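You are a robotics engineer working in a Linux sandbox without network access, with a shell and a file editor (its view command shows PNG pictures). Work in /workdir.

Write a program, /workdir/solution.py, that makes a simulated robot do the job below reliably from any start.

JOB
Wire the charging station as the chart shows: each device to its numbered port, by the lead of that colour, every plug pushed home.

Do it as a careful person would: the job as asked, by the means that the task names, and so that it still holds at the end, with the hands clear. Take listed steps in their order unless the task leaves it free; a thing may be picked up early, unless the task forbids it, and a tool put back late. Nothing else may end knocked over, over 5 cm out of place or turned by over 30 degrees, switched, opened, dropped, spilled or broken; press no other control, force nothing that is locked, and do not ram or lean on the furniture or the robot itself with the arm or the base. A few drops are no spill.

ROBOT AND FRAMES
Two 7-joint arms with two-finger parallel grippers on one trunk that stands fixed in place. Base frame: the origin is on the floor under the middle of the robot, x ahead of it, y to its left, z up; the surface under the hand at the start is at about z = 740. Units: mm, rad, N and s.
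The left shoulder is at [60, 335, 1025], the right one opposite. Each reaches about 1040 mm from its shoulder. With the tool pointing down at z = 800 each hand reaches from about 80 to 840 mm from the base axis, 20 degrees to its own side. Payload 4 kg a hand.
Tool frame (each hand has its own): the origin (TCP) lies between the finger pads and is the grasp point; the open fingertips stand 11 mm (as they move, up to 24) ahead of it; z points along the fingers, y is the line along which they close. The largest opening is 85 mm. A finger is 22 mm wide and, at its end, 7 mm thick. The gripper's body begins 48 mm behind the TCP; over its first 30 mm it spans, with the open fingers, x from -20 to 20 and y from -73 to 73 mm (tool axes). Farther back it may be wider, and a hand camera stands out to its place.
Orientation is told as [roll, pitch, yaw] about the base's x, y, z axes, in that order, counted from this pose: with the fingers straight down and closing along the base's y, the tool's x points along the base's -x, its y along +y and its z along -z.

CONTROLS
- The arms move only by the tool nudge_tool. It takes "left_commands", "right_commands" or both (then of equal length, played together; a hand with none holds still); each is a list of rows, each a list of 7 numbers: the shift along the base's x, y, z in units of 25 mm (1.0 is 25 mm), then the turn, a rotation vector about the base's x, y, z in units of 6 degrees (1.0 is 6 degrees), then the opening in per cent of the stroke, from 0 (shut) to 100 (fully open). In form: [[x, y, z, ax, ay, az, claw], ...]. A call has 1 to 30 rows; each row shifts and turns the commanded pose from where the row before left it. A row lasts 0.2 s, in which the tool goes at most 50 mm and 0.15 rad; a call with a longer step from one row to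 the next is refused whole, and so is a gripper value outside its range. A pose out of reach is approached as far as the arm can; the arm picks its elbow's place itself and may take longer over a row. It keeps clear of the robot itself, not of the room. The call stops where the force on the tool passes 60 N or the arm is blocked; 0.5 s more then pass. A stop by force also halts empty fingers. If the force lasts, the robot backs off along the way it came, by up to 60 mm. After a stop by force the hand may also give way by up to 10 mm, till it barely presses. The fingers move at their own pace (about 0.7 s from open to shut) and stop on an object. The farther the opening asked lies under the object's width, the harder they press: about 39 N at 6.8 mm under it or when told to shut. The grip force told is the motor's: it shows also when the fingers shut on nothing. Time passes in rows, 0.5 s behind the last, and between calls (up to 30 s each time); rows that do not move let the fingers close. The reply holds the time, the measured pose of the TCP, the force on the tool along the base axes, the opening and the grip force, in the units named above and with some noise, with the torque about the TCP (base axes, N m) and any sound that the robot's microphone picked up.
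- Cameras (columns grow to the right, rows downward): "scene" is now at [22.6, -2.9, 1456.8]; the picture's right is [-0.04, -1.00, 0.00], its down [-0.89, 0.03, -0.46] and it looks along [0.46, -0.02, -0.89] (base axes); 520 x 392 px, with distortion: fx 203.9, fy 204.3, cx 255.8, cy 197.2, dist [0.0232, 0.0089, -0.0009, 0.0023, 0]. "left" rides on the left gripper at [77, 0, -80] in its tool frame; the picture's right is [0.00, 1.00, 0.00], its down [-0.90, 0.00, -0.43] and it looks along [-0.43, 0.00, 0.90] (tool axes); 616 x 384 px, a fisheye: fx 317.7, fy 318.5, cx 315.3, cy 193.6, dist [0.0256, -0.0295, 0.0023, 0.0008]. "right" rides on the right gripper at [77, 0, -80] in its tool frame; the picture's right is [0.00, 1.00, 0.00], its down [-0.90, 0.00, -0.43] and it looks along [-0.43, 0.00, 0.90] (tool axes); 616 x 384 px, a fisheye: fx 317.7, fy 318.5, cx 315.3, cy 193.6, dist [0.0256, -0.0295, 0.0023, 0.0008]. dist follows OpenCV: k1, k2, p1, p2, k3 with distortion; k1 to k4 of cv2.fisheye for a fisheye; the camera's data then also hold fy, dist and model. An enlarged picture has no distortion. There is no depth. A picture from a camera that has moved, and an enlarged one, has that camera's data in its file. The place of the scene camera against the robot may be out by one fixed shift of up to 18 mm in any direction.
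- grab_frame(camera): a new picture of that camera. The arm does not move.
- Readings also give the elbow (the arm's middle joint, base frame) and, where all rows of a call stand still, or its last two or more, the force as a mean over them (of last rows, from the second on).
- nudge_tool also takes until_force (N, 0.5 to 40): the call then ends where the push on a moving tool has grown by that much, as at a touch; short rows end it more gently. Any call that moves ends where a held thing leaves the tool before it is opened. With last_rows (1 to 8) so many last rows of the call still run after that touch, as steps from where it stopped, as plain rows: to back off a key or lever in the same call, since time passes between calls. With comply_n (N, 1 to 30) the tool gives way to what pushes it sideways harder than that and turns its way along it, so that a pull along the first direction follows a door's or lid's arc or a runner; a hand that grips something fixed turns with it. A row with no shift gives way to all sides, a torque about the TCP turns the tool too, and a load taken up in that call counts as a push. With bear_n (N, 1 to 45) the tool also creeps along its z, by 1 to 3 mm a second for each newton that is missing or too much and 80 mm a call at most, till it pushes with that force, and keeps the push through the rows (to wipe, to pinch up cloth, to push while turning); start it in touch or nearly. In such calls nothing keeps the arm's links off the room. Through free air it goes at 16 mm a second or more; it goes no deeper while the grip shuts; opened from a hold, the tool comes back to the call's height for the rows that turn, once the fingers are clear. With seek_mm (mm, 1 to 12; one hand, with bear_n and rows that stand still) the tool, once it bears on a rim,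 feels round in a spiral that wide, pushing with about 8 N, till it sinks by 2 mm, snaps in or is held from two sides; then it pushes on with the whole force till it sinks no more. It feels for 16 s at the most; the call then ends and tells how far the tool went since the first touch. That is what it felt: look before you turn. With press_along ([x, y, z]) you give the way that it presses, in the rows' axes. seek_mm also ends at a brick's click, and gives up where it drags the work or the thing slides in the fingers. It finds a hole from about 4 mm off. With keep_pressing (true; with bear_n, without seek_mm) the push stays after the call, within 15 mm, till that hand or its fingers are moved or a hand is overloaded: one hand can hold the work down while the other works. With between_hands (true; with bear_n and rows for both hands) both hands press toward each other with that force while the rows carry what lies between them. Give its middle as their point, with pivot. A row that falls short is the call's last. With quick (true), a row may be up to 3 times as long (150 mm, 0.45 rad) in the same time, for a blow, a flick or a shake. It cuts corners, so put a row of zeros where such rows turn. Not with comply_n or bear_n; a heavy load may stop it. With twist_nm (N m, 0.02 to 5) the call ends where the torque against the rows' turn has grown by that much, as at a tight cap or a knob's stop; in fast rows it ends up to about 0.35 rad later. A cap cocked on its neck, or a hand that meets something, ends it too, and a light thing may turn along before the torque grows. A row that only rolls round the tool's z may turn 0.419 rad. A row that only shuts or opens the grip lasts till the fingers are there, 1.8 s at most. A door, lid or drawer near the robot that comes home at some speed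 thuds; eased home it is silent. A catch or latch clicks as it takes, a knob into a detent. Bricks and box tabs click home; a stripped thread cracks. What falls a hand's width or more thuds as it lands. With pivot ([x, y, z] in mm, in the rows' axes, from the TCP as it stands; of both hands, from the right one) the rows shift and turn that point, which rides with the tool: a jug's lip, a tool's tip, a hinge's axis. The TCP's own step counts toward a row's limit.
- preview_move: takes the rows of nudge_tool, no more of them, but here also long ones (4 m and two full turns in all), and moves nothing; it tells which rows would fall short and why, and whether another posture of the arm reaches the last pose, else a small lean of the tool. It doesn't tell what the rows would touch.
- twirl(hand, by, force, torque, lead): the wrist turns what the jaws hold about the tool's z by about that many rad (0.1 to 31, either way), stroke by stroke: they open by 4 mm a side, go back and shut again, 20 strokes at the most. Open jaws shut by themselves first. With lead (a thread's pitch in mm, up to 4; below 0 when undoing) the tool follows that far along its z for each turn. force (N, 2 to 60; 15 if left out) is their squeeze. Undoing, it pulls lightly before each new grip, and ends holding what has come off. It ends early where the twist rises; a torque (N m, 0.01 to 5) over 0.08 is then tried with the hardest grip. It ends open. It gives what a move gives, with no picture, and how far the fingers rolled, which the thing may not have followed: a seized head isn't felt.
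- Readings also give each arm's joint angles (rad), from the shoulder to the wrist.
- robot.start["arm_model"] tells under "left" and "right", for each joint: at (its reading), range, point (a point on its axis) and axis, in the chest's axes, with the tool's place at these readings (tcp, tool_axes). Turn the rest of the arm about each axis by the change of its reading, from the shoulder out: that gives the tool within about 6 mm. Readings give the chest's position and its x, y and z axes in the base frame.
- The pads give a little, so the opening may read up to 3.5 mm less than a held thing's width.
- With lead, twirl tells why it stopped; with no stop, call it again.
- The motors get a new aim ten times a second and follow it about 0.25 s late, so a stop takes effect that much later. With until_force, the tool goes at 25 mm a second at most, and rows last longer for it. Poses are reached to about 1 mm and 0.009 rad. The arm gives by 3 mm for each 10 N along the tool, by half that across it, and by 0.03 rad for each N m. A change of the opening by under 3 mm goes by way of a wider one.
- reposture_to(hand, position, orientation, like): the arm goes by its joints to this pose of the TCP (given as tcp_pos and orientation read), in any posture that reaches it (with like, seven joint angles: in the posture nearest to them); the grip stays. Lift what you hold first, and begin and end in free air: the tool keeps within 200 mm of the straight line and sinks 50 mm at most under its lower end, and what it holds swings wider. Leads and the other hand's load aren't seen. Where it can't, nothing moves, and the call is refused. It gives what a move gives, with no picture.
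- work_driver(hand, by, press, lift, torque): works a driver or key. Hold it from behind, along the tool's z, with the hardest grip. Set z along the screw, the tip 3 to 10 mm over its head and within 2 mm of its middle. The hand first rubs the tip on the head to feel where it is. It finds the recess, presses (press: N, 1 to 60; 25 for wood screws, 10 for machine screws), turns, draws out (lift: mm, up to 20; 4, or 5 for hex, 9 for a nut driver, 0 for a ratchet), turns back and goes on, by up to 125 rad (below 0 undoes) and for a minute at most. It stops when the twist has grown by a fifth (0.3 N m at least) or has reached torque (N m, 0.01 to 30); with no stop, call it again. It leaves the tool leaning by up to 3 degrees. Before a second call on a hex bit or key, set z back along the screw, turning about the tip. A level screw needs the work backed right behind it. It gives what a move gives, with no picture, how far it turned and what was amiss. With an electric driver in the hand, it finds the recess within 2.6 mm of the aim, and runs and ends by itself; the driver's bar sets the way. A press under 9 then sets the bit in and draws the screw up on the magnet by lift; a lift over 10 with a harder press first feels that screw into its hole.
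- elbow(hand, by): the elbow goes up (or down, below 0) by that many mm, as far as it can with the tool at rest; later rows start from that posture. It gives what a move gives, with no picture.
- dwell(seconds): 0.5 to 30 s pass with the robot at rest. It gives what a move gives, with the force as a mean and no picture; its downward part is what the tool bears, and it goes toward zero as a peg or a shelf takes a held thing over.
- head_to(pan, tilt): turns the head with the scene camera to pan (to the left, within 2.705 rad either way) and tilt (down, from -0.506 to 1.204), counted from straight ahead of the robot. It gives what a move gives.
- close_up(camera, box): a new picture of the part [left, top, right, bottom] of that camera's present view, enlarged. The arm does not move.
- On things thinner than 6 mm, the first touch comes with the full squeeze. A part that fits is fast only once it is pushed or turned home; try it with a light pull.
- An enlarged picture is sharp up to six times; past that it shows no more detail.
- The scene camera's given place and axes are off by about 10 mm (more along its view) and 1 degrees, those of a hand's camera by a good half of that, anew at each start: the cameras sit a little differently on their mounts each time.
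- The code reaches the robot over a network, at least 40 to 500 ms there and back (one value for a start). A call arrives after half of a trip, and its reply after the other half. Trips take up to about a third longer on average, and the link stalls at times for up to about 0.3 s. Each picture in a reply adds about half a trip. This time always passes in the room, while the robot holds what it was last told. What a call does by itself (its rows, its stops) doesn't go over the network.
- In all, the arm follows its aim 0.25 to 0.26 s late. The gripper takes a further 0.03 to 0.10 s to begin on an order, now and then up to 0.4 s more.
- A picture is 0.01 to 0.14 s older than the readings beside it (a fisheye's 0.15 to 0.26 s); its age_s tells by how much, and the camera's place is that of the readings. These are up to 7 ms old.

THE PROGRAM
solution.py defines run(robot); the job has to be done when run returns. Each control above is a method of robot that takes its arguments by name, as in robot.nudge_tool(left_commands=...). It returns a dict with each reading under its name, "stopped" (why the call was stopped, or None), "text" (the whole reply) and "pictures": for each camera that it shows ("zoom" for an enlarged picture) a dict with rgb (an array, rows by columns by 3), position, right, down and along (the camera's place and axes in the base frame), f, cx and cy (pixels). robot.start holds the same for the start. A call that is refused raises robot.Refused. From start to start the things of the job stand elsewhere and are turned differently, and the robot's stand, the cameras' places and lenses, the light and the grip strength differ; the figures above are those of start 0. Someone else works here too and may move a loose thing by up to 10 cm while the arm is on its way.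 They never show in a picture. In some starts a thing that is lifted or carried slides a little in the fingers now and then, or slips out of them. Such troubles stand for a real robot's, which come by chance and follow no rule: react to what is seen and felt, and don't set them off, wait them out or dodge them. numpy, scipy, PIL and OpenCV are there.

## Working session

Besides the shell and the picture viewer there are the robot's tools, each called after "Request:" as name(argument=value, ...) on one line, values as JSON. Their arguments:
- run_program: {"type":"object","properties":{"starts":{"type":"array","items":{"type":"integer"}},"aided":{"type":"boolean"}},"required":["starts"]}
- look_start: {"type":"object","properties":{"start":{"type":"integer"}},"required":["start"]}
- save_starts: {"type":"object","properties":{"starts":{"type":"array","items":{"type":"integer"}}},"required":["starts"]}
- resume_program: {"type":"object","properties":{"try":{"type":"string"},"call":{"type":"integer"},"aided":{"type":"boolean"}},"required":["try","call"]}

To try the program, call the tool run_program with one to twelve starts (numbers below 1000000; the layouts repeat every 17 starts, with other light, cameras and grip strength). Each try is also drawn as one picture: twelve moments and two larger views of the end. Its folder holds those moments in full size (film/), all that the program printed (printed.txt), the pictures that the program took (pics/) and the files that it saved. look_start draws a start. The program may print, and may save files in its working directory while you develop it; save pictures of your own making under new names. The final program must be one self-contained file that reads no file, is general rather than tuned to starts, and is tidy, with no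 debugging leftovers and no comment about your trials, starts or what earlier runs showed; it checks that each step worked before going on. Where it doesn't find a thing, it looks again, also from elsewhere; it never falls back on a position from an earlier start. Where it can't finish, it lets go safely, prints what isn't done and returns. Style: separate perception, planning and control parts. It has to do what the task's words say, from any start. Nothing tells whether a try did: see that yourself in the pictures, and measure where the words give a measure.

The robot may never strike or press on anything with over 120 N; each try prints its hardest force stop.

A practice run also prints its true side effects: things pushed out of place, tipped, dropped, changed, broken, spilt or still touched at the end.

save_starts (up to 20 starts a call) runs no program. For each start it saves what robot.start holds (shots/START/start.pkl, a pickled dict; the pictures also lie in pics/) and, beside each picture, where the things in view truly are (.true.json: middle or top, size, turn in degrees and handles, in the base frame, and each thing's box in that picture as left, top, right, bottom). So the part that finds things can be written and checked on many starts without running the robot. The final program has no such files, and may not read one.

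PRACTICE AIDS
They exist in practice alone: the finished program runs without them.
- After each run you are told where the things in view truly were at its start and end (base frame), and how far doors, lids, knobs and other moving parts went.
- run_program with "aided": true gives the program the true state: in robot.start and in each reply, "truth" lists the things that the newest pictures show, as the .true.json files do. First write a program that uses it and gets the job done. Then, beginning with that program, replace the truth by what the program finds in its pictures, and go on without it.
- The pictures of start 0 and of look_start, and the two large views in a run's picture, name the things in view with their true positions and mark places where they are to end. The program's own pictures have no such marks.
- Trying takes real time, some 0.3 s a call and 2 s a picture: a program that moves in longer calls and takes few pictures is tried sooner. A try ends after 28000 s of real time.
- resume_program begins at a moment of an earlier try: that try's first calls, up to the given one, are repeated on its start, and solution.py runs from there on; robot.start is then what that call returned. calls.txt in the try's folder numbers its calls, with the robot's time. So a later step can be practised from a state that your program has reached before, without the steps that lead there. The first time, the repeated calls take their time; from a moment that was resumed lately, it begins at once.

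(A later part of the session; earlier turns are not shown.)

Request:
run_program(starts=[612,613,614,615,616,617,618,619,620,621,622,623])

```text
start 612: the program ran to its end; ended at 744 s after 437 calls; force stops 0; side effects: none; picture: runs/047_start612/film.png
truly, at the start (base frame, mm): red lead middle [265.0, -112.0, 745.0]; red plug middle [348.0, -22.0, 744.0], turned -57.0 degrees; red plug middle [380.0, -76.0, 745.0], turned -58.0 degrees; blue lead middle [308.0, -244.0, 742.0]; blue plug middle [427.0, -261.0, 744.0], turned -112.0 degrees; blue plug middle [406.0, -313.0, 744.0], turned -112.0 degrees; yellow lead middle [325.0, 72.0, 742.0]; yellow plug middle [445.0, 73.0, 744.0], turned -103.0 degrees; yellow plug middle [433.0, 18.0, 744.0], turned -103.0 degrees; green lead middle [298.0, -110.0, 742.0]; green plug middle [417.0, -126.0, 744.0], turned -112.0 degrees; green plug middle [395.0, -179.0, 744.0], turned -109.0 degrees; pocket router middle [539.0, -295.0, 768.0], turned -90.0 degrees; travel speaker middle [533.0, -195.0, 775.0], turned -90.0 degrees; power bank middle [540.0, 75.0, 768.0], turned -90.0 degrees; loan phone middle [562.0, 175.0, 768.0], turned -90.0 degrees
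truly, at the end (base frame, mm): red lead middle [373.0, 67.0, 753.0]; red plug middle [478.0, 176.0, 768.0], turned -90.0 degrees; red plug middle [478.0, -42.0, 768.0], turned -90.0 degrees; blue lead middle [363.0, 30.0, 754.0]; blue plug middle [478.0, 75.0, 768.0], turned -90.0 degrees; blue plug middle [478.0, -6.0, 768.0], turned -90.0 degrees; yellow lead middle [363.0, -152.0, 754.0]; yellow plug middle [478.0, -114.0, 768.0], turned -90.0 degrees; yellow plug middle [478.0, -195.0, 768.0], turned -90.0 degrees; green lead middle [374.0, -186.0, 754.0]; green plug middle [478.0, -78.0, 768.0], turned -90.0 degrees; green plug middle [478.0, -295.0, 768.0], turned -90.0 degrees; scrap tray middle [285.0, -530.0, 755.0], turned -90.0 degrees; wide rocker middle [332.0, 532.0, 744.0], turned -94.0 degrees; switch module middle [246.0, 554.0, 752.0], turned -86.0 degrees; switch module middle [246.0, 501.0, 752.0], turned -93.0 degrees
All eight plugs are home.

start 613: the program ran to its end; ended at 722 s after 430 calls; force stops 0; side effects: none; picture: runs/047_start613/film.png
truly, at the start (base frame, mm): red lead middle [312.0, -16.0, 742.0]; red plug middle [411.0, 45.0, 744.0], turned -73.0 degrees; red plug middle [436.0, -5.0, 744.0], turned -75.0 degrees; blue lead middle [374.0, -288.0, 742.0]; blue plug middle [482.0, -238.0, 744.0], turned -79.0 degrees; blue plug middle [493.0, -293.0, 744.0], turned -79.0 degrees; yellow lead middle [379.0, 158.0, 742.0]; yellow plug middle [488.0, 207.0, 744.0], turned -79.0 degrees; yellow plug middle [499.0, 152.0, 744.0], turned -79.0 degrees; green lead middle [300.0, -34.0, 745.0]; green plug middle [431.0, -49.0, 744.0], turned -100.0 degrees; green plug middle [383.0, -102.0, 744.0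], turned -105.0 degrees; pocket router middle [589.0, -245.0, 768.0], turned -90.0 degrees; power bank middle [590.0, 125.0, 768.0], turned -90.0 degrees; travel speaker middle [583.0, -145.0, 775.0], turned -90.0 degrees; loan phone middle [612.0, 225.0, 768.0], turned -90.0 degrees
truly, at the end (base frame, mm): red lead middle [423.0, 116.0, 754.0]; red plug middle [528.0, 225.0, 768.0], turned -90.0 degrees; red plug middle [528.0, 8.0, 768.0], turned -90.0 degrees; blue lead middle [413.0, 79.0, 755.0]; blue plug middle [528.0, 124.0, 768.0], turned -90.0 degrees; blue plug middle [528.0, 44.0, 768.0], turned -90.0 degrees; yellow lead middle [413.0, -101.0, 755.0]; yellow plug middle [528.0, -64.0, 768.0], turned -90.0 degrees; yellow plug middle [528.0, -145.0, 768.0], turned -90.0 degrees; green lead middle [424.0, -136.0, 754.0]; green plug middle [528.0, -27.0, 768.0], turned -90.0 degrees; green plug middle [528.0, -245.0, 768.0], turned -90.0 degrees; switch module middle [296.0, 551.0, 752.0], turned -93.0 degrees; switch module middle [296.0, 604.0, 752.0], turned -86.0 degrees; scrap tray middle [335.0, -480.0, 755.0], turned -90.0 degrees; wide rocker middle [382.0, 518.0, 744.0], turned -93.0 degrees
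All eight plugs are home.

start 614: the program ran to its end; ended at 709 s after 409 calls; force stops 0; side effects: none; picture: runs/047_start614/film.png
truly, at the start (base frame, mm): red lead middle [431.0, 156.0, 742.0]; red plug middle [548.0, 184.0, 744.0], turned -90.0 degrees; red plug middle [547.0, 128.0, 744.0], turned -90.0 degrees; blue lead middle [371.0, -118.0, 742.0]; blue plug middle [489.0, -95.0, 744.0], turned -92.0 degrees; blue plug middle [487.0, -151.0, 744.0], turned -92.0 degrees; yellow lead middle [451.0, 256.0, 742.0]; yellow plug middle [564.0, 295.0, 744.0], turned -84.0 degrees; yellow plug middle [570.0, 240.0, 744.0], turned -84.0 degrees; green lead middle [467.0, -16.0, 742.0]; green plug middle [575.0, 37.0, 744.0], turned -77.0 degrees; green plug middle [587.0, -17.0, 744.0], turned -77.0 degrees; travel speaker middle [683.0, -95.0, 775.0], turned -90.0 degrees; pocket router middle [689.0, -195.0, 768.0], turned -90.0 degrees; power bank middle [690.0, 175.0, 768.0], turned -90.0 degrees; scrap tray middle [435.0, -430.0, 755.0], turned -90.0 degrees
truly, at the end (base frame, mm): red lead middle [524.0, 166.0, 754.0]; red plug middle [628.0, 275.0, 768.0], turned -90.0 degrees; red plug middle [628.0, 58.0, 768.0], turned -90.0 degrees; blue lead middle [513.0, 130.0, 755.0]; blue plug middle [628.0, 175.0, 768.0], turned -90.0 degrees; blue plug middle [628.0, 94.0, 768.0], turned -90.0 degrees; yellow lead middle [513.0, -50.0, 755.0]; yellow plug middle [628.0, -14.0, 768.0], turned -90.0 degrees; yellow plug middle [628.0, -95.0, 768.0], turned -90.0 degrees; green lead middle [524.0, -86.0, 754.0]; green plug middle [628.0, 22.0, 768.0], turned -90.0 degrees; green plug middle [628.0, -194.0, 768.0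], turned -90.0 degrees; switch module middle [396.0, 601.0, 752.0], turned -93.0 degrees; switch module middle [396.0, 654.0, 752.0], turned -86.0 degrees; earpiece speaker middle [450.0, -560.0, 749.0], turned -90.0 degrees; cover frame middle [430.0, 460.0, 747.0], turned -92.0 degrees
All eight plugs are home.

start 615: the program ran to its end; ended at 873 s after 505 calls; force stops 0; side effects: none; picture: runs/047_start615/film.png
truly, at the start (base frame, mm): red lead middle [360.0, -22.0, 742.0]; red plug middle [477.0, 4.0, 744.0], turned -91.0 degrees; red plug middle [476.0, -52.0, 744.0], turned -91.0 degrees; blue lead middle [323.0, -348.0, 742.0]; blue plug middle [419.0, -276.0, 744.0], turned -67.0 degrees; blue plug middle [441.0, -328.0, 744.0], turned -67.0 degrees; yellow lead middle [375.0, 75.0, 742.0]; yellow plug middle [479.0, 134.0, 744.0], turned -74.0 degrees; yellow plug middle [495.0, 80.0, 744.0], turned -74.0 degrees; green lead middle [353.0, -191.0, 742.0]; green plug middle [445.0, -115.0, 744.0], turned -64.0 degrees; green plug middle [469.0, -165.0, 744.0], turned -64.0 degrees; power bank middle [590.0, 25.0, 768.0], turned -90.0 degrees; travel speaker middle [583.0, -245.0, 775.0], turned -90.0 degrees; loan phone middle [612.0, 125.0, 768.0], turned -90.0 degrees; pocket router middle [589.0, -345.0, 768.0], turned -90.0 degrees
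truly, at the end (base frame, mm): red lead middle [423.0, 16.0, 753.0]; red plug middle [528.0, 125.0, 768.0], turned -90.0 degrees; red plug middle [528.0, -92.0, 768.0], turned -90.0 degrees; blue lead middle [413.0, -20.0, 755.0]; blue plug middle [528.0, 25.0, 768.0], turned -90.0 degrees; blue plug middle [528.0, -56.0, 768.0], turned -90.0 degrees; yellow lead middle [413.0, -202.0, 754.0]; yellow plug middle [528.0, -164.0, 768.0], turned -90.0 degrees; yellow plug middle [528.0, -245.0, 768.0], turned -90.0 degrees; green lead middle [424.0, -235.0, 753.0]; green plug middle [528.0, -128.0, 768.0], turned -90.0 degrees; green plug middle [528.0, -344.0, 768.0], turned -90.0 degrees; switch module middle [296.0, 557.0, 752.0], turned -92.0 degrees; switch module middle [296.0, 504.0, 752.0], turned -86.0 degrees; scrap tray middle [335.0, -580.0, 755.0], turned -90.0 degrees; switch module middle [296.0, 610.0, 752.0], turned -85.0 degrees
All eight plugs are home.

start 616: the program ran to its end; ended at 743 s after 444 calls; force stops 0; side effects: none; picture: runs/047_start616/film.png
truly, at the start (base frame, mm): red lead middle [354.0, 105.0, 744.0]; red plug middle [473.0, 70.0, 745.0], turned -120.0 degrees; red plug middle [436.0, 20.0, 744.0], turned -117.0 degrees; blue lead middle [363.0, -182.0, 742.0]; blue plug middle [483.0, -187.0, 744.0], turned -106.0 degrees; blue plug middle [468.0, -241.0, 744.0], turned -106.0 degrees; yellow lead middle [360.0, 102.0, 744.0]; yellow plug middle [454.0, 174.0, 744.0], turned -69.0 degrees; yellow plug middle [481.0, 122.0, 744.0], turned -66.0 degrees; green lead middle [375.0, -28.0, 742.0]; green plug middle [490.0, -61.0, 744.0], turned -120.0 degrees; green plug middle [462.0,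 -110.0, 744.0], turned -120.0 degrees; travel speaker middle [583.0, -145.0, 775.0], turned -90.0 degrees; pocket router middle [589.0, -245.0, 768.0], turned -90.0 degrees; power bank middle [590.0, 125.0, 768.0], turned -90.0 degrees; loan phone middle [612.0, 225.0, 768.0], turned -90.0 degrees
truly, at the end (base frame, mm): red lead middle [424.0, 116.0, 753.0]; red plug middle [528.0, 226.0, 768.0], turned -90.0 degrees; red plug middle [528.0, 8.0, 768.0], turned -90.0 degrees; blue lead middle [413.0, 81.0, 754.0]; blue plug middle [528.0, 126.0, 768.0], turned -90.0 degrees; blue plug middle [528.0, 44.0, 768.0], turned -90.0 degrees; yellow lead middle [413.0, -102.0, 755.0]; yellow plug middle [528.0, -64.0, 768.0], turned -90.0 degrees; yellow plug middle [528.0, -145.0, 768.0], turned -90.0 degrees; green lead middle [424.0, -136.0, 754.0]; green plug middle [528.0, -28.0, 768.0], turned -90.0 degrees; green plug middle [528.0, -245.0, 768.0], turned -90.0 degrees; switch module middle [296.0, 551.0, 752.0], turned -93.0 degrees; switch module middle [296.0, 604.0, 752.0], turned -86.0 degrees; scrap tray middle [335.0, -480.0, 755.0], turned -90.0 degrees; earpiece speaker middle [350.0, -610.0, 749.0], turned -90.0 degrees
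All eight plugs are home.

start 617: the program ran to its end; ended at 710 s after 467 calls; force stops 0; side effects: none; picture: runs/047_start617/film.png
truly, at the start (base frame, mm): red lead middle [346.0, -40.0, 742.0]; red plug middle [435.0, 40.0, 744.0], turned -62.0 degrees; red plug middle [462.0, -9.0, 744.0], turned -62.0 degrees; blue lead middle [331.0, -278.0, 743.0]; blue plug middle [451.0, -268.0, 744.0], turned -92.0 degrees; blue plug middle [441.0, -319.0, 744.0], turned -100.0 degrees; yellow lead middle [263.0, 97.0, 742.0]; yellow plug middle [380.0, 69.0, 744.0], turned -117.0 degrees; yellow plug middle [354.0, 19.0, 744.0], turned -117.0 degrees; green lead middle [336.0, -205.0, 743.0]; green plug middle [443.0, -144.0, 744.0], turned -74.0 degrees; green plug middle [453.0, -200.0, 744.0], turned -73.0 degrees; loan phone middle [612.0, 175.0, 768.0], turned -90.0 degrees; power bank middle [590.0, 75.0, 768.0], turned -90.0 degrees; cover frame middle [460.0, 360.0, 747.0], turned -87.0 degrees; socket module middle [575.0, 375.0, 754.0], turned -86.0 degrees
truly, at the end (base frame, mm): red lead middle [424.0, 67.0, 754.0]; red plug middle [528.0, 176.0, 768.0], turned -90.0 degrees; red plug middle [528.0, -42.0, 768.0], turned -90.0 degrees; blue lead middle [413.0, 34.0, 755.0]; blue plug middle [528.0, 75.0, 768.0], turned -90.0 degrees; blue plug middle [528.0, -6.0, 768.0], turned -90.0 degrees; yellow lead middle [413.0, -152.0, 755.0]; yellow plug middle [528.0, -114.0, 768.0], turned -90.0 degrees; yellow plug middle [528.0, -195.0, 768.0], turned -90.0 degrees; green lead middle [424.0, -186.0, 754.0]; green plug middle [528.0, -78.0, 768.0], turned -90.0 degrees; green plug middle [528.0, -295.0, 768.0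], turned -90.0 degrees; switch module middle [296.0, 554.0, 752.0], turned -86.0 degrees; scrap tray middle [335.0, -530.0, 755.0], turned -90.0 degrees; switch module middle [296.0, 501.0, 752.0], turned -93.0 degrees; switch module middle [296.0, 607.0, 752.0], turned -92.0 degrees
All eight plugs are home.

start 618: the program ran to its end; ended at 772 s after 410 calls; force stops 0; side effects: none; picture: runs/047_start618/film.png
truly, at the start (base frame, mm): red lead middle [286.0, 31.0, 742.0]; red plug middle [390.0, 91.0, 744.0], turned -74.0 degrees; red plug middle [406.0, 37.0, 744.0], turned -74.0 degrees; blue lead middle [332.0, -299.0, 742.0]; blue plug middle [413.0, -211.0, 744.0], turned -56.0 degrees; blue plug middle [444.0, -257.0, 744.0], turned -56.0 degrees; yellow lead middle [327.0, 147.0, 742.0]; yellow plug middle [425.0, 216.0, 744.0], turned -68.0 degrees; yellow plug middle [446.0, 164.0, 744.0], turned -68.0 degrees; green lead middle [319.0, -172.0, 742.0]; green plug middle [424.0, -114.0, 744.0], turned -75.0 degrees; green plug middle [439.0, -168.0, 744.0], turned -75.0 degrees; travel speaker middle [533.0, -145.0, 775.0], turned -90.0 degrees; power bank middle [540.0, 125.0, 768.0], turned -90.0 degrees; pocket router middle [539.0, -245.0, 768.0], turned -90.0 degrees; loan phone middle [562.0, 225.0, 768.0], turned -90.0 degrees
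truly, at the end (base frame, mm): red lead middle [374.0, 116.0, 754.0]; red plug middle [478.0, 225.0, 768.0], turned -90.0 degrees; red plug middle [478.0, 8.0, 768.0], turned -90.0 degrees; blue lead middle [363.0, 81.0, 755.0]; blue plug middle [478.0, 125.0, 768.0], turned -90.0 degrees; blue plug middle [478.0, 44.0, 768.0], turned -90.0 degrees; yellow lead middle [363.0, -100.0, 754.0]; yellow plug middle [478.0, -64.0, 768.0], turned -90.0 degrees; yellow plug middle [478.0, -144.0, 768.0], turned -90.0 degrees; green lead middle [374.0, -136.0, 753.0]; green plug middle [478.0, -27.0, 768.0], turned -90.0 degrees; green plug middle [478.0, -245.0, 768.0], turned -90.0 degrees; wide rocker middle [332.0, 518.0, 744.0], turned -93.0 degrees; wide rocker middle [332.0, 582.0, 744.0], turned -94.0 degrees; switch module middle [246.0, 551.0, 752.0], turned -93.0 degrees; scrap tray middle [285.0, -480.0, 755.0], turned -90.0 degrees
All eight plugs are home.

start 619: the program ran to its end; ended at 773 s after 470 calls; force stops 0; side effects: none; picture: runs/047_start619/film.png
truly, at the start (base frame, mm): red lead middle [310.0, 57.0, 742.0]; red plug middle [427.0, 86.0, 744.0], turned -89.0 degrees; red plug middle [428.0, 30.0, 744.0], turned -89.0 degrees; blue lead middle [258.0, -240.0, 742.0]; blue plug middle [347.0, -160.0, 744.0], turned -62.0 degrees; blue plug middle [374.0, -209.0, 744.0], turned -62.0 degrees; yellow lead middle [293.0, 259.0, 742.0]; yellow plug middle [411.0, 235.0, 744.0], turned -115.0 degrees; yellow plug middle [388.0, 185.0, 744.0], turned -115.0 degrees; green lead middle [311.0, -58.0, 742.0]; green plug middle [427.0, -86.0, 744.0], turned -117.0 degrees; green plug middle [402.0, -136.0, 744.0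], turned -117.0 degrees; pocket router middle [539.0, -245.0, 768.0], turned -90.0 degrees; travel speaker middle [533.0, -145.0, 775.0], turned -90.0 degrees; power bank middle [540.0, 125.0, 768.0], turned -90.0 degrees; loan phone middle [562.0, 225.0, 768.0], turned -90.0 degrees
truly, at the end (base frame, mm): red lead middle [374.0, 116.0, 753.0]; red plug middle [478.0, 225.0, 768.0], turned -90.0 degrees; red plug middle [478.0, 8.0, 768.0], turned -90.0 degrees; blue lead middle [363.0, 81.0, 754.0]; blue plug middle [478.0, 124.0, 768.0], turned -90.0 degrees; blue plug middle [478.0, 44.0, 768.0], turned -90.0 degrees; yellow lead middle [363.0, -100.0, 754.0]; yellow plug middle [478.0, -64.0, 768.0], turned -90.0 degrees; yellow plug middle [478.0, -144.0, 768.0], turned -90.0 degrees; green lead middle [374.0, -135.0, 754.0]; green plug middle [478.0, -28.0, 768.0], turned -90.0 degrees; green plug middle [478.0, -244.0, 768.0], turned -90.0 degrees; wide rocker middle [332.0, 518.0, 744.0], turned -93.0 degrees; wide rocker middle [332.0, 582.0, 744.0], turned -94.0 degrees; switch module middle [246.0, 551.0, 752.0], turned -93.0 degrees; scrap tray middle [285.0, -480.0, 755.0], turned -90.0 degrees
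All eight plugs are home.

start 620: the program ran to its end; ended at 798 s after 408 calls; force stops 0; side effects: none; picture: runs/047_start620/film.png
truly, at the start (base frame, mm): red lead middle [431.0, 30.0, 742.0]; red plug middle [510.0, 120.0, 744.0], turned -55.0 degrees; red plug middle [542.0, 75.0, 744.0], turned -55.0 degrees; blue lead middle [351.0, -201.0, 742.0]; blue plug middle [469.0, -182.0, 744.0], turned -94.0 degrees; blue plug middle [465.0, -238.0, 744.0], turned -94.0 degrees; yellow lead middle [378.0, 241.0, 742.0]; yellow plug middle [497.0, 227.0, 744.0], turned -110.0 degrees; yellow plug middle [478.0, 175.0, 744.0], turned -110.0 degrees; green lead middle [424.0, -116.0, 742.0]; green plug middle [541.0, -89.0, 744.0], turned -91.0 degrees; green plug middle [540.0, -145.0, 744.0], turned -91.0 degrees; loan phone middle [662.0, 225.0, 768.0], turned -90.0 degrees; power bank middle [640.0, 125.0, 768.0], turned -90.0 degrees; cover frame middle [510.0, 410.0, 747.0], turned -87.0 degrees; pocket router middle [639.0, -245.0, 768.0], turned -90.0 degrees
truly, at the end (base frame, mm): red lead middle [473.0, 116.0, 753.0]; red plug middle [578.0, 225.0, 768.0], turned -90.0 degrees; red plug middle [578.0, 8.0, 768.0], turned -90.0 degrees; blue lead middle [463.0, 80.0, 755.0]; blue plug middle [578.0, 125.0, 768.0], turned -90.0 degrees; blue plug middle [578.0, 44.0, 768.0], turned -90.0 degrees; yellow lead middle [463.0, -101.0, 754.0]; yellow plug middle [578.0, -63.0, 768.0], turned -90.0 degrees; yellow plug middle [578.0, -144.0, 768.0], turned -90.0 degrees; green lead middle [474.0, -136.0, 754.0]; green plug middle [578.0, -27.0, 768.0], turned -90.0 degrees; green plug middle [578.0, -244.0, 768.0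], turned -90.0 degrees; switch module middle [346.0, 551.0, 752.0], turned -93.0 degrees; switch module middle [346.0, 604.0, 752.0], turned -86.0 degrees; scrap tray middle [385.0, -480.0, 755.0], turned -90.0 degrees; earpiece speaker middle [400.0, -610.0, 749.0], turned -90.0 degrees
All eight plugs are home.

start 621: the program ran to its end; ended at 906 s after 459 calls; force stops 0; side effects: none; picture: runs/047_start621/film.png
truly, at the start (base frame, mm): red lead middle [352.0, 45.0, 743.0]; red plug middle [448.0, 118.0, 744.0], turned -65.0 degrees; red plug middle [470.0, 65.0, 744.0], turned -66.0 degrees; blue lead middle [316.0, -141.0, 742.0]; blue plug middle [434.0, -162.0, 744.0], turned -114.0 degrees; blue plug middle [412.0, -214.0, 744.0], turned -114.0 degrees; yellow lead middle [387.0, 234.0, 742.0]; yellow plug middle [502.0, 266.0, 744.0], turned -88.0 degrees; yellow plug middle [504.0, 210.0, 744.0], turned -88.0 degrees; green lead middle [333.0, 33.0, 744.0]; green plug middle [451.0, 12.0, 745.0], turned -113.0 degrees; green plug middle [428.0, -39.0, 744.0], turned -113.0 degrees; travel speaker middle [583.0, -145.0, 775.0], turned -90.0 degrees; loan phone middle [612.0, 225.0, 768.0], turned -90.0 degrees; pocket router middle [589.0, -245.0, 768.0], turned -90.0 degrees; power bank middle [590.0, 125.0, 768.0], turned -90.0 degrees
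truly, at the end (base frame, mm): red lead middle [424.0, 116.0, 754.0]; red plug middle [528.0, 224.0, 768.0], turned -90.0 degrees; red plug middle [528.0, 8.0, 768.0], turned -90.0 degrees; blue lead middle [413.0, 80.0, 755.0]; blue plug middle [528.0, 125.0, 768.0], turned -90.0 degrees; blue plug middle [528.0, 44.0, 768.0], turned -90.0 degrees; yellow lead middle [413.0, -101.0, 754.0]; yellow plug middle [528.0, -64.0, 768.0], turned -90.0 degrees; yellow plug middle [528.0, -145.0, 768.0], turned -90.0 degrees; green lead middle [424.0, -136.0, 754.0]; green plug middle [528.0, -28.0, 768.0], turned -90.0 degrees; green plug middle [528.0, -245.0, 768.0], turned -90.0 degrees; switch module middle [296.0, 551.0, 752.0], turned -93.0 degrees; switch module middle [296.0, 604.0, 752.0], turned -86.0 degrees; scrap tray middle [335.0, -480.0, 755.0], turned -90.0 degrees; earpiece speaker middle [350.0, -610.0, 749.0], turned -90.0 degrees
All eight plugs are home.

start 622: the program ran to its end; ended at 832 s after 462 calls; force stops 0; side effects: none; picture: runs/047_start622/film.png
truly, at the start (base frame, mm): red lead middle [363.0, 62.0, 743.0]; red plug middle [471.0, 12.0, 744.0], turned -127.0 degrees; red plug middle [439.0, -31.0, 744.0], turned -128.0 degrees; blue lead middle [281.0, -210.0, 742.0]; blue plug middle [395.0, -247.0, 744.0], turned -122.0 degrees; blue plug middle [366.0, -295.0, 744.0], turned -122.0 degrees; yellow lead middle [366.0, 111.0, 743.0]; yellow plug middle [482.0, 116.0, 744.0], turned -97.0 degrees; yellow plug middle [481.0, 79.0, 744.0], turned -99.0 degrees; green lead middle [376.0, -99.0, 742.0]; green plug middle [491.0, -65.0, 744.0], turned -87.0 degrees; green plug middle [493.0, -121.0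, 744.0], turned -87.0 degrees; travel speaker middle [583.0, -245.0, 775.0], turned -90.0 degrees; pocket router middle [589.0, -345.0, 768.0], turned -90.0 degrees; power bank middle [590.0, 25.0, 768.0], turned -90.0 degrees; loan phone middle [612.0, 125.0, 768.0], turned -90.0 degrees
truly, at the end (base frame, mm): red lead middle [423.0, 15.0, 754.0]; red plug middle [528.0, 126.0, 768.0], turned -90.0 degrees; red plug middle [528.0, -92.0, 768.0], turned -90.0 degrees; blue lead middle [413.0, -17.0, 755.0]; blue plug middle [528.0, 25.0, 768.0], turned -90.0 degrees; blue plug middle [528.0, -56.0, 768.0], turned -90.0 degrees; yellow lead middle [413.0, -203.0, 755.0]; yellow plug middle [528.0, -164.0, 768.0], turned -90.0 degrees; yellow plug middle [528.0, -245.0, 768.0], turned -90.0 degrees; green lead middle [424.0, -236.0, 754.0]; green plug middle [528.0, -128.0, 768.0], turned -90.0 degrees; green plug middle [528.0, -345.0, 768.0], turned -90.0 degrees; switch module middle [296.0, 557.0, 752.0], turned -92.0 degrees; switch module middle [296.0, 504.0, 752.0], turned -86.0 degrees; scrap tray middle [335.0, -580.0, 755.0], turned -90.0 degrees; switch module middle [296.0, 610.0, 752.0], turned -85.0 degrees
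All eight plugs are home.

start 623: the program ran to its end; ended at 724 s after 412 calls; force stops 0; side effects: none; picture: runs/047_start623/film.png
truly, at the start (base frame, mm): red lead middle [372.0, 58.0, 742.0]; red plug middle [486.0, 95.0, 744.0], turned -86.0 degrees; red plug middle [491.0, 39.0, 744.0], turned -86.0 degrees; blue lead middle [380.0, -169.0, 742.0]; blue plug middle [495.0, -134.0, 744.0], turned -86.0 degrees; blue plug middle [498.0, -190.0, 744.0], turned -86.0 degrees; yellow lead middle [375.0, 290.0, 742.0]; yellow plug middle [487.0, 246.0, 744.0], turned -125.0 degrees; yellow plug middle [455.0, 201.0, 744.0], turned -125.0 degrees; green lead middle [416.0, -54.0, 742.0]; green plug middle [531.0, -24.0, 744.0], turned -89.0 degrees; green plug middle [532.0, -80.0, 744.0], turned -89.0 degrees; travel speaker middle [633.0, -95.0, 775.0], turned -90.0 degrees; pocket router middle [639.0, -195.0, 768.0], turned -90.0 degrees; cover frame middle [510.0, 460.0, 747.0], turned -87.0 degrees; cover frame middle [380.0, 460.0, 747.0], turned -92.0 degrees
truly, at the end (base frame, mm): red lead middle [474.0, 167.0, 754.0]; red plug middle [578.0, 276.0, 768.0], turned -90.0 degrees; red plug middle [578.0, 58.0, 768.0], turned -90.0 degrees; blue lead middle [463.0, 131.0, 755.0]; blue plug middle [578.0, 175.0, 768.0], turned -90.0 degrees; blue plug middle [578.0, 94.0, 768.0], turned -90.0 degrees; yellow lead middle [463.0, -51.0, 755.0]; yellow plug middle [578.0, -13.0, 768.0], turned -90.0 degrees; yellow plug middle [578.0, -95.0, 768.0], turned -90.0 degrees; green lead middle [474.0, -86.0, 754.0]; green plug middle [578.0, 22.0, 768.0], turned -90.0 degrees; green plug middle [578.0, -195.0, 768.0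], turned -90.0 degrees; switch module middle [346.0, 601.0, 752.0], turned -93.0 degrees; earpiece speaker middle [400.0, -560.0, 749.0], turned -90.0 degrees; cover frame middle [380.0, 460.0, 747.0], turned -92.0 degrees; switch module middle [346.0, 654.0, 752.0], turned -86.0 degrees
All eight plugs are home.
```

```bash
cd /workdir; for d in runs/047_*; do echo "$d: $(tr '\n' '|' < $d/printed.txt)"; done; cmp solution.py tmp/final_candidate3.py && echo same
```

```text
runs/047_start612: All eight plugs are home.|
runs/047_start613: All eight plugs are home.|
runs/047_start614: All eight plugs are home.|
runs/047_start615: All eight plugs are home.|
runs/047_start616: All eight plugs are home.|
runs/047_start617: All eight plugs are home.|
runs/047_start618: All eight plugs are home.|
runs/047_start619: All eight plugs are home.|
runs/047_start620: All eight plugs are home.|
runs/047_start621: All eight plugs are home.|
runs/047_start622: All eight plugs are home.|
runs/047_start623: All eight plugs are home.|
same
```

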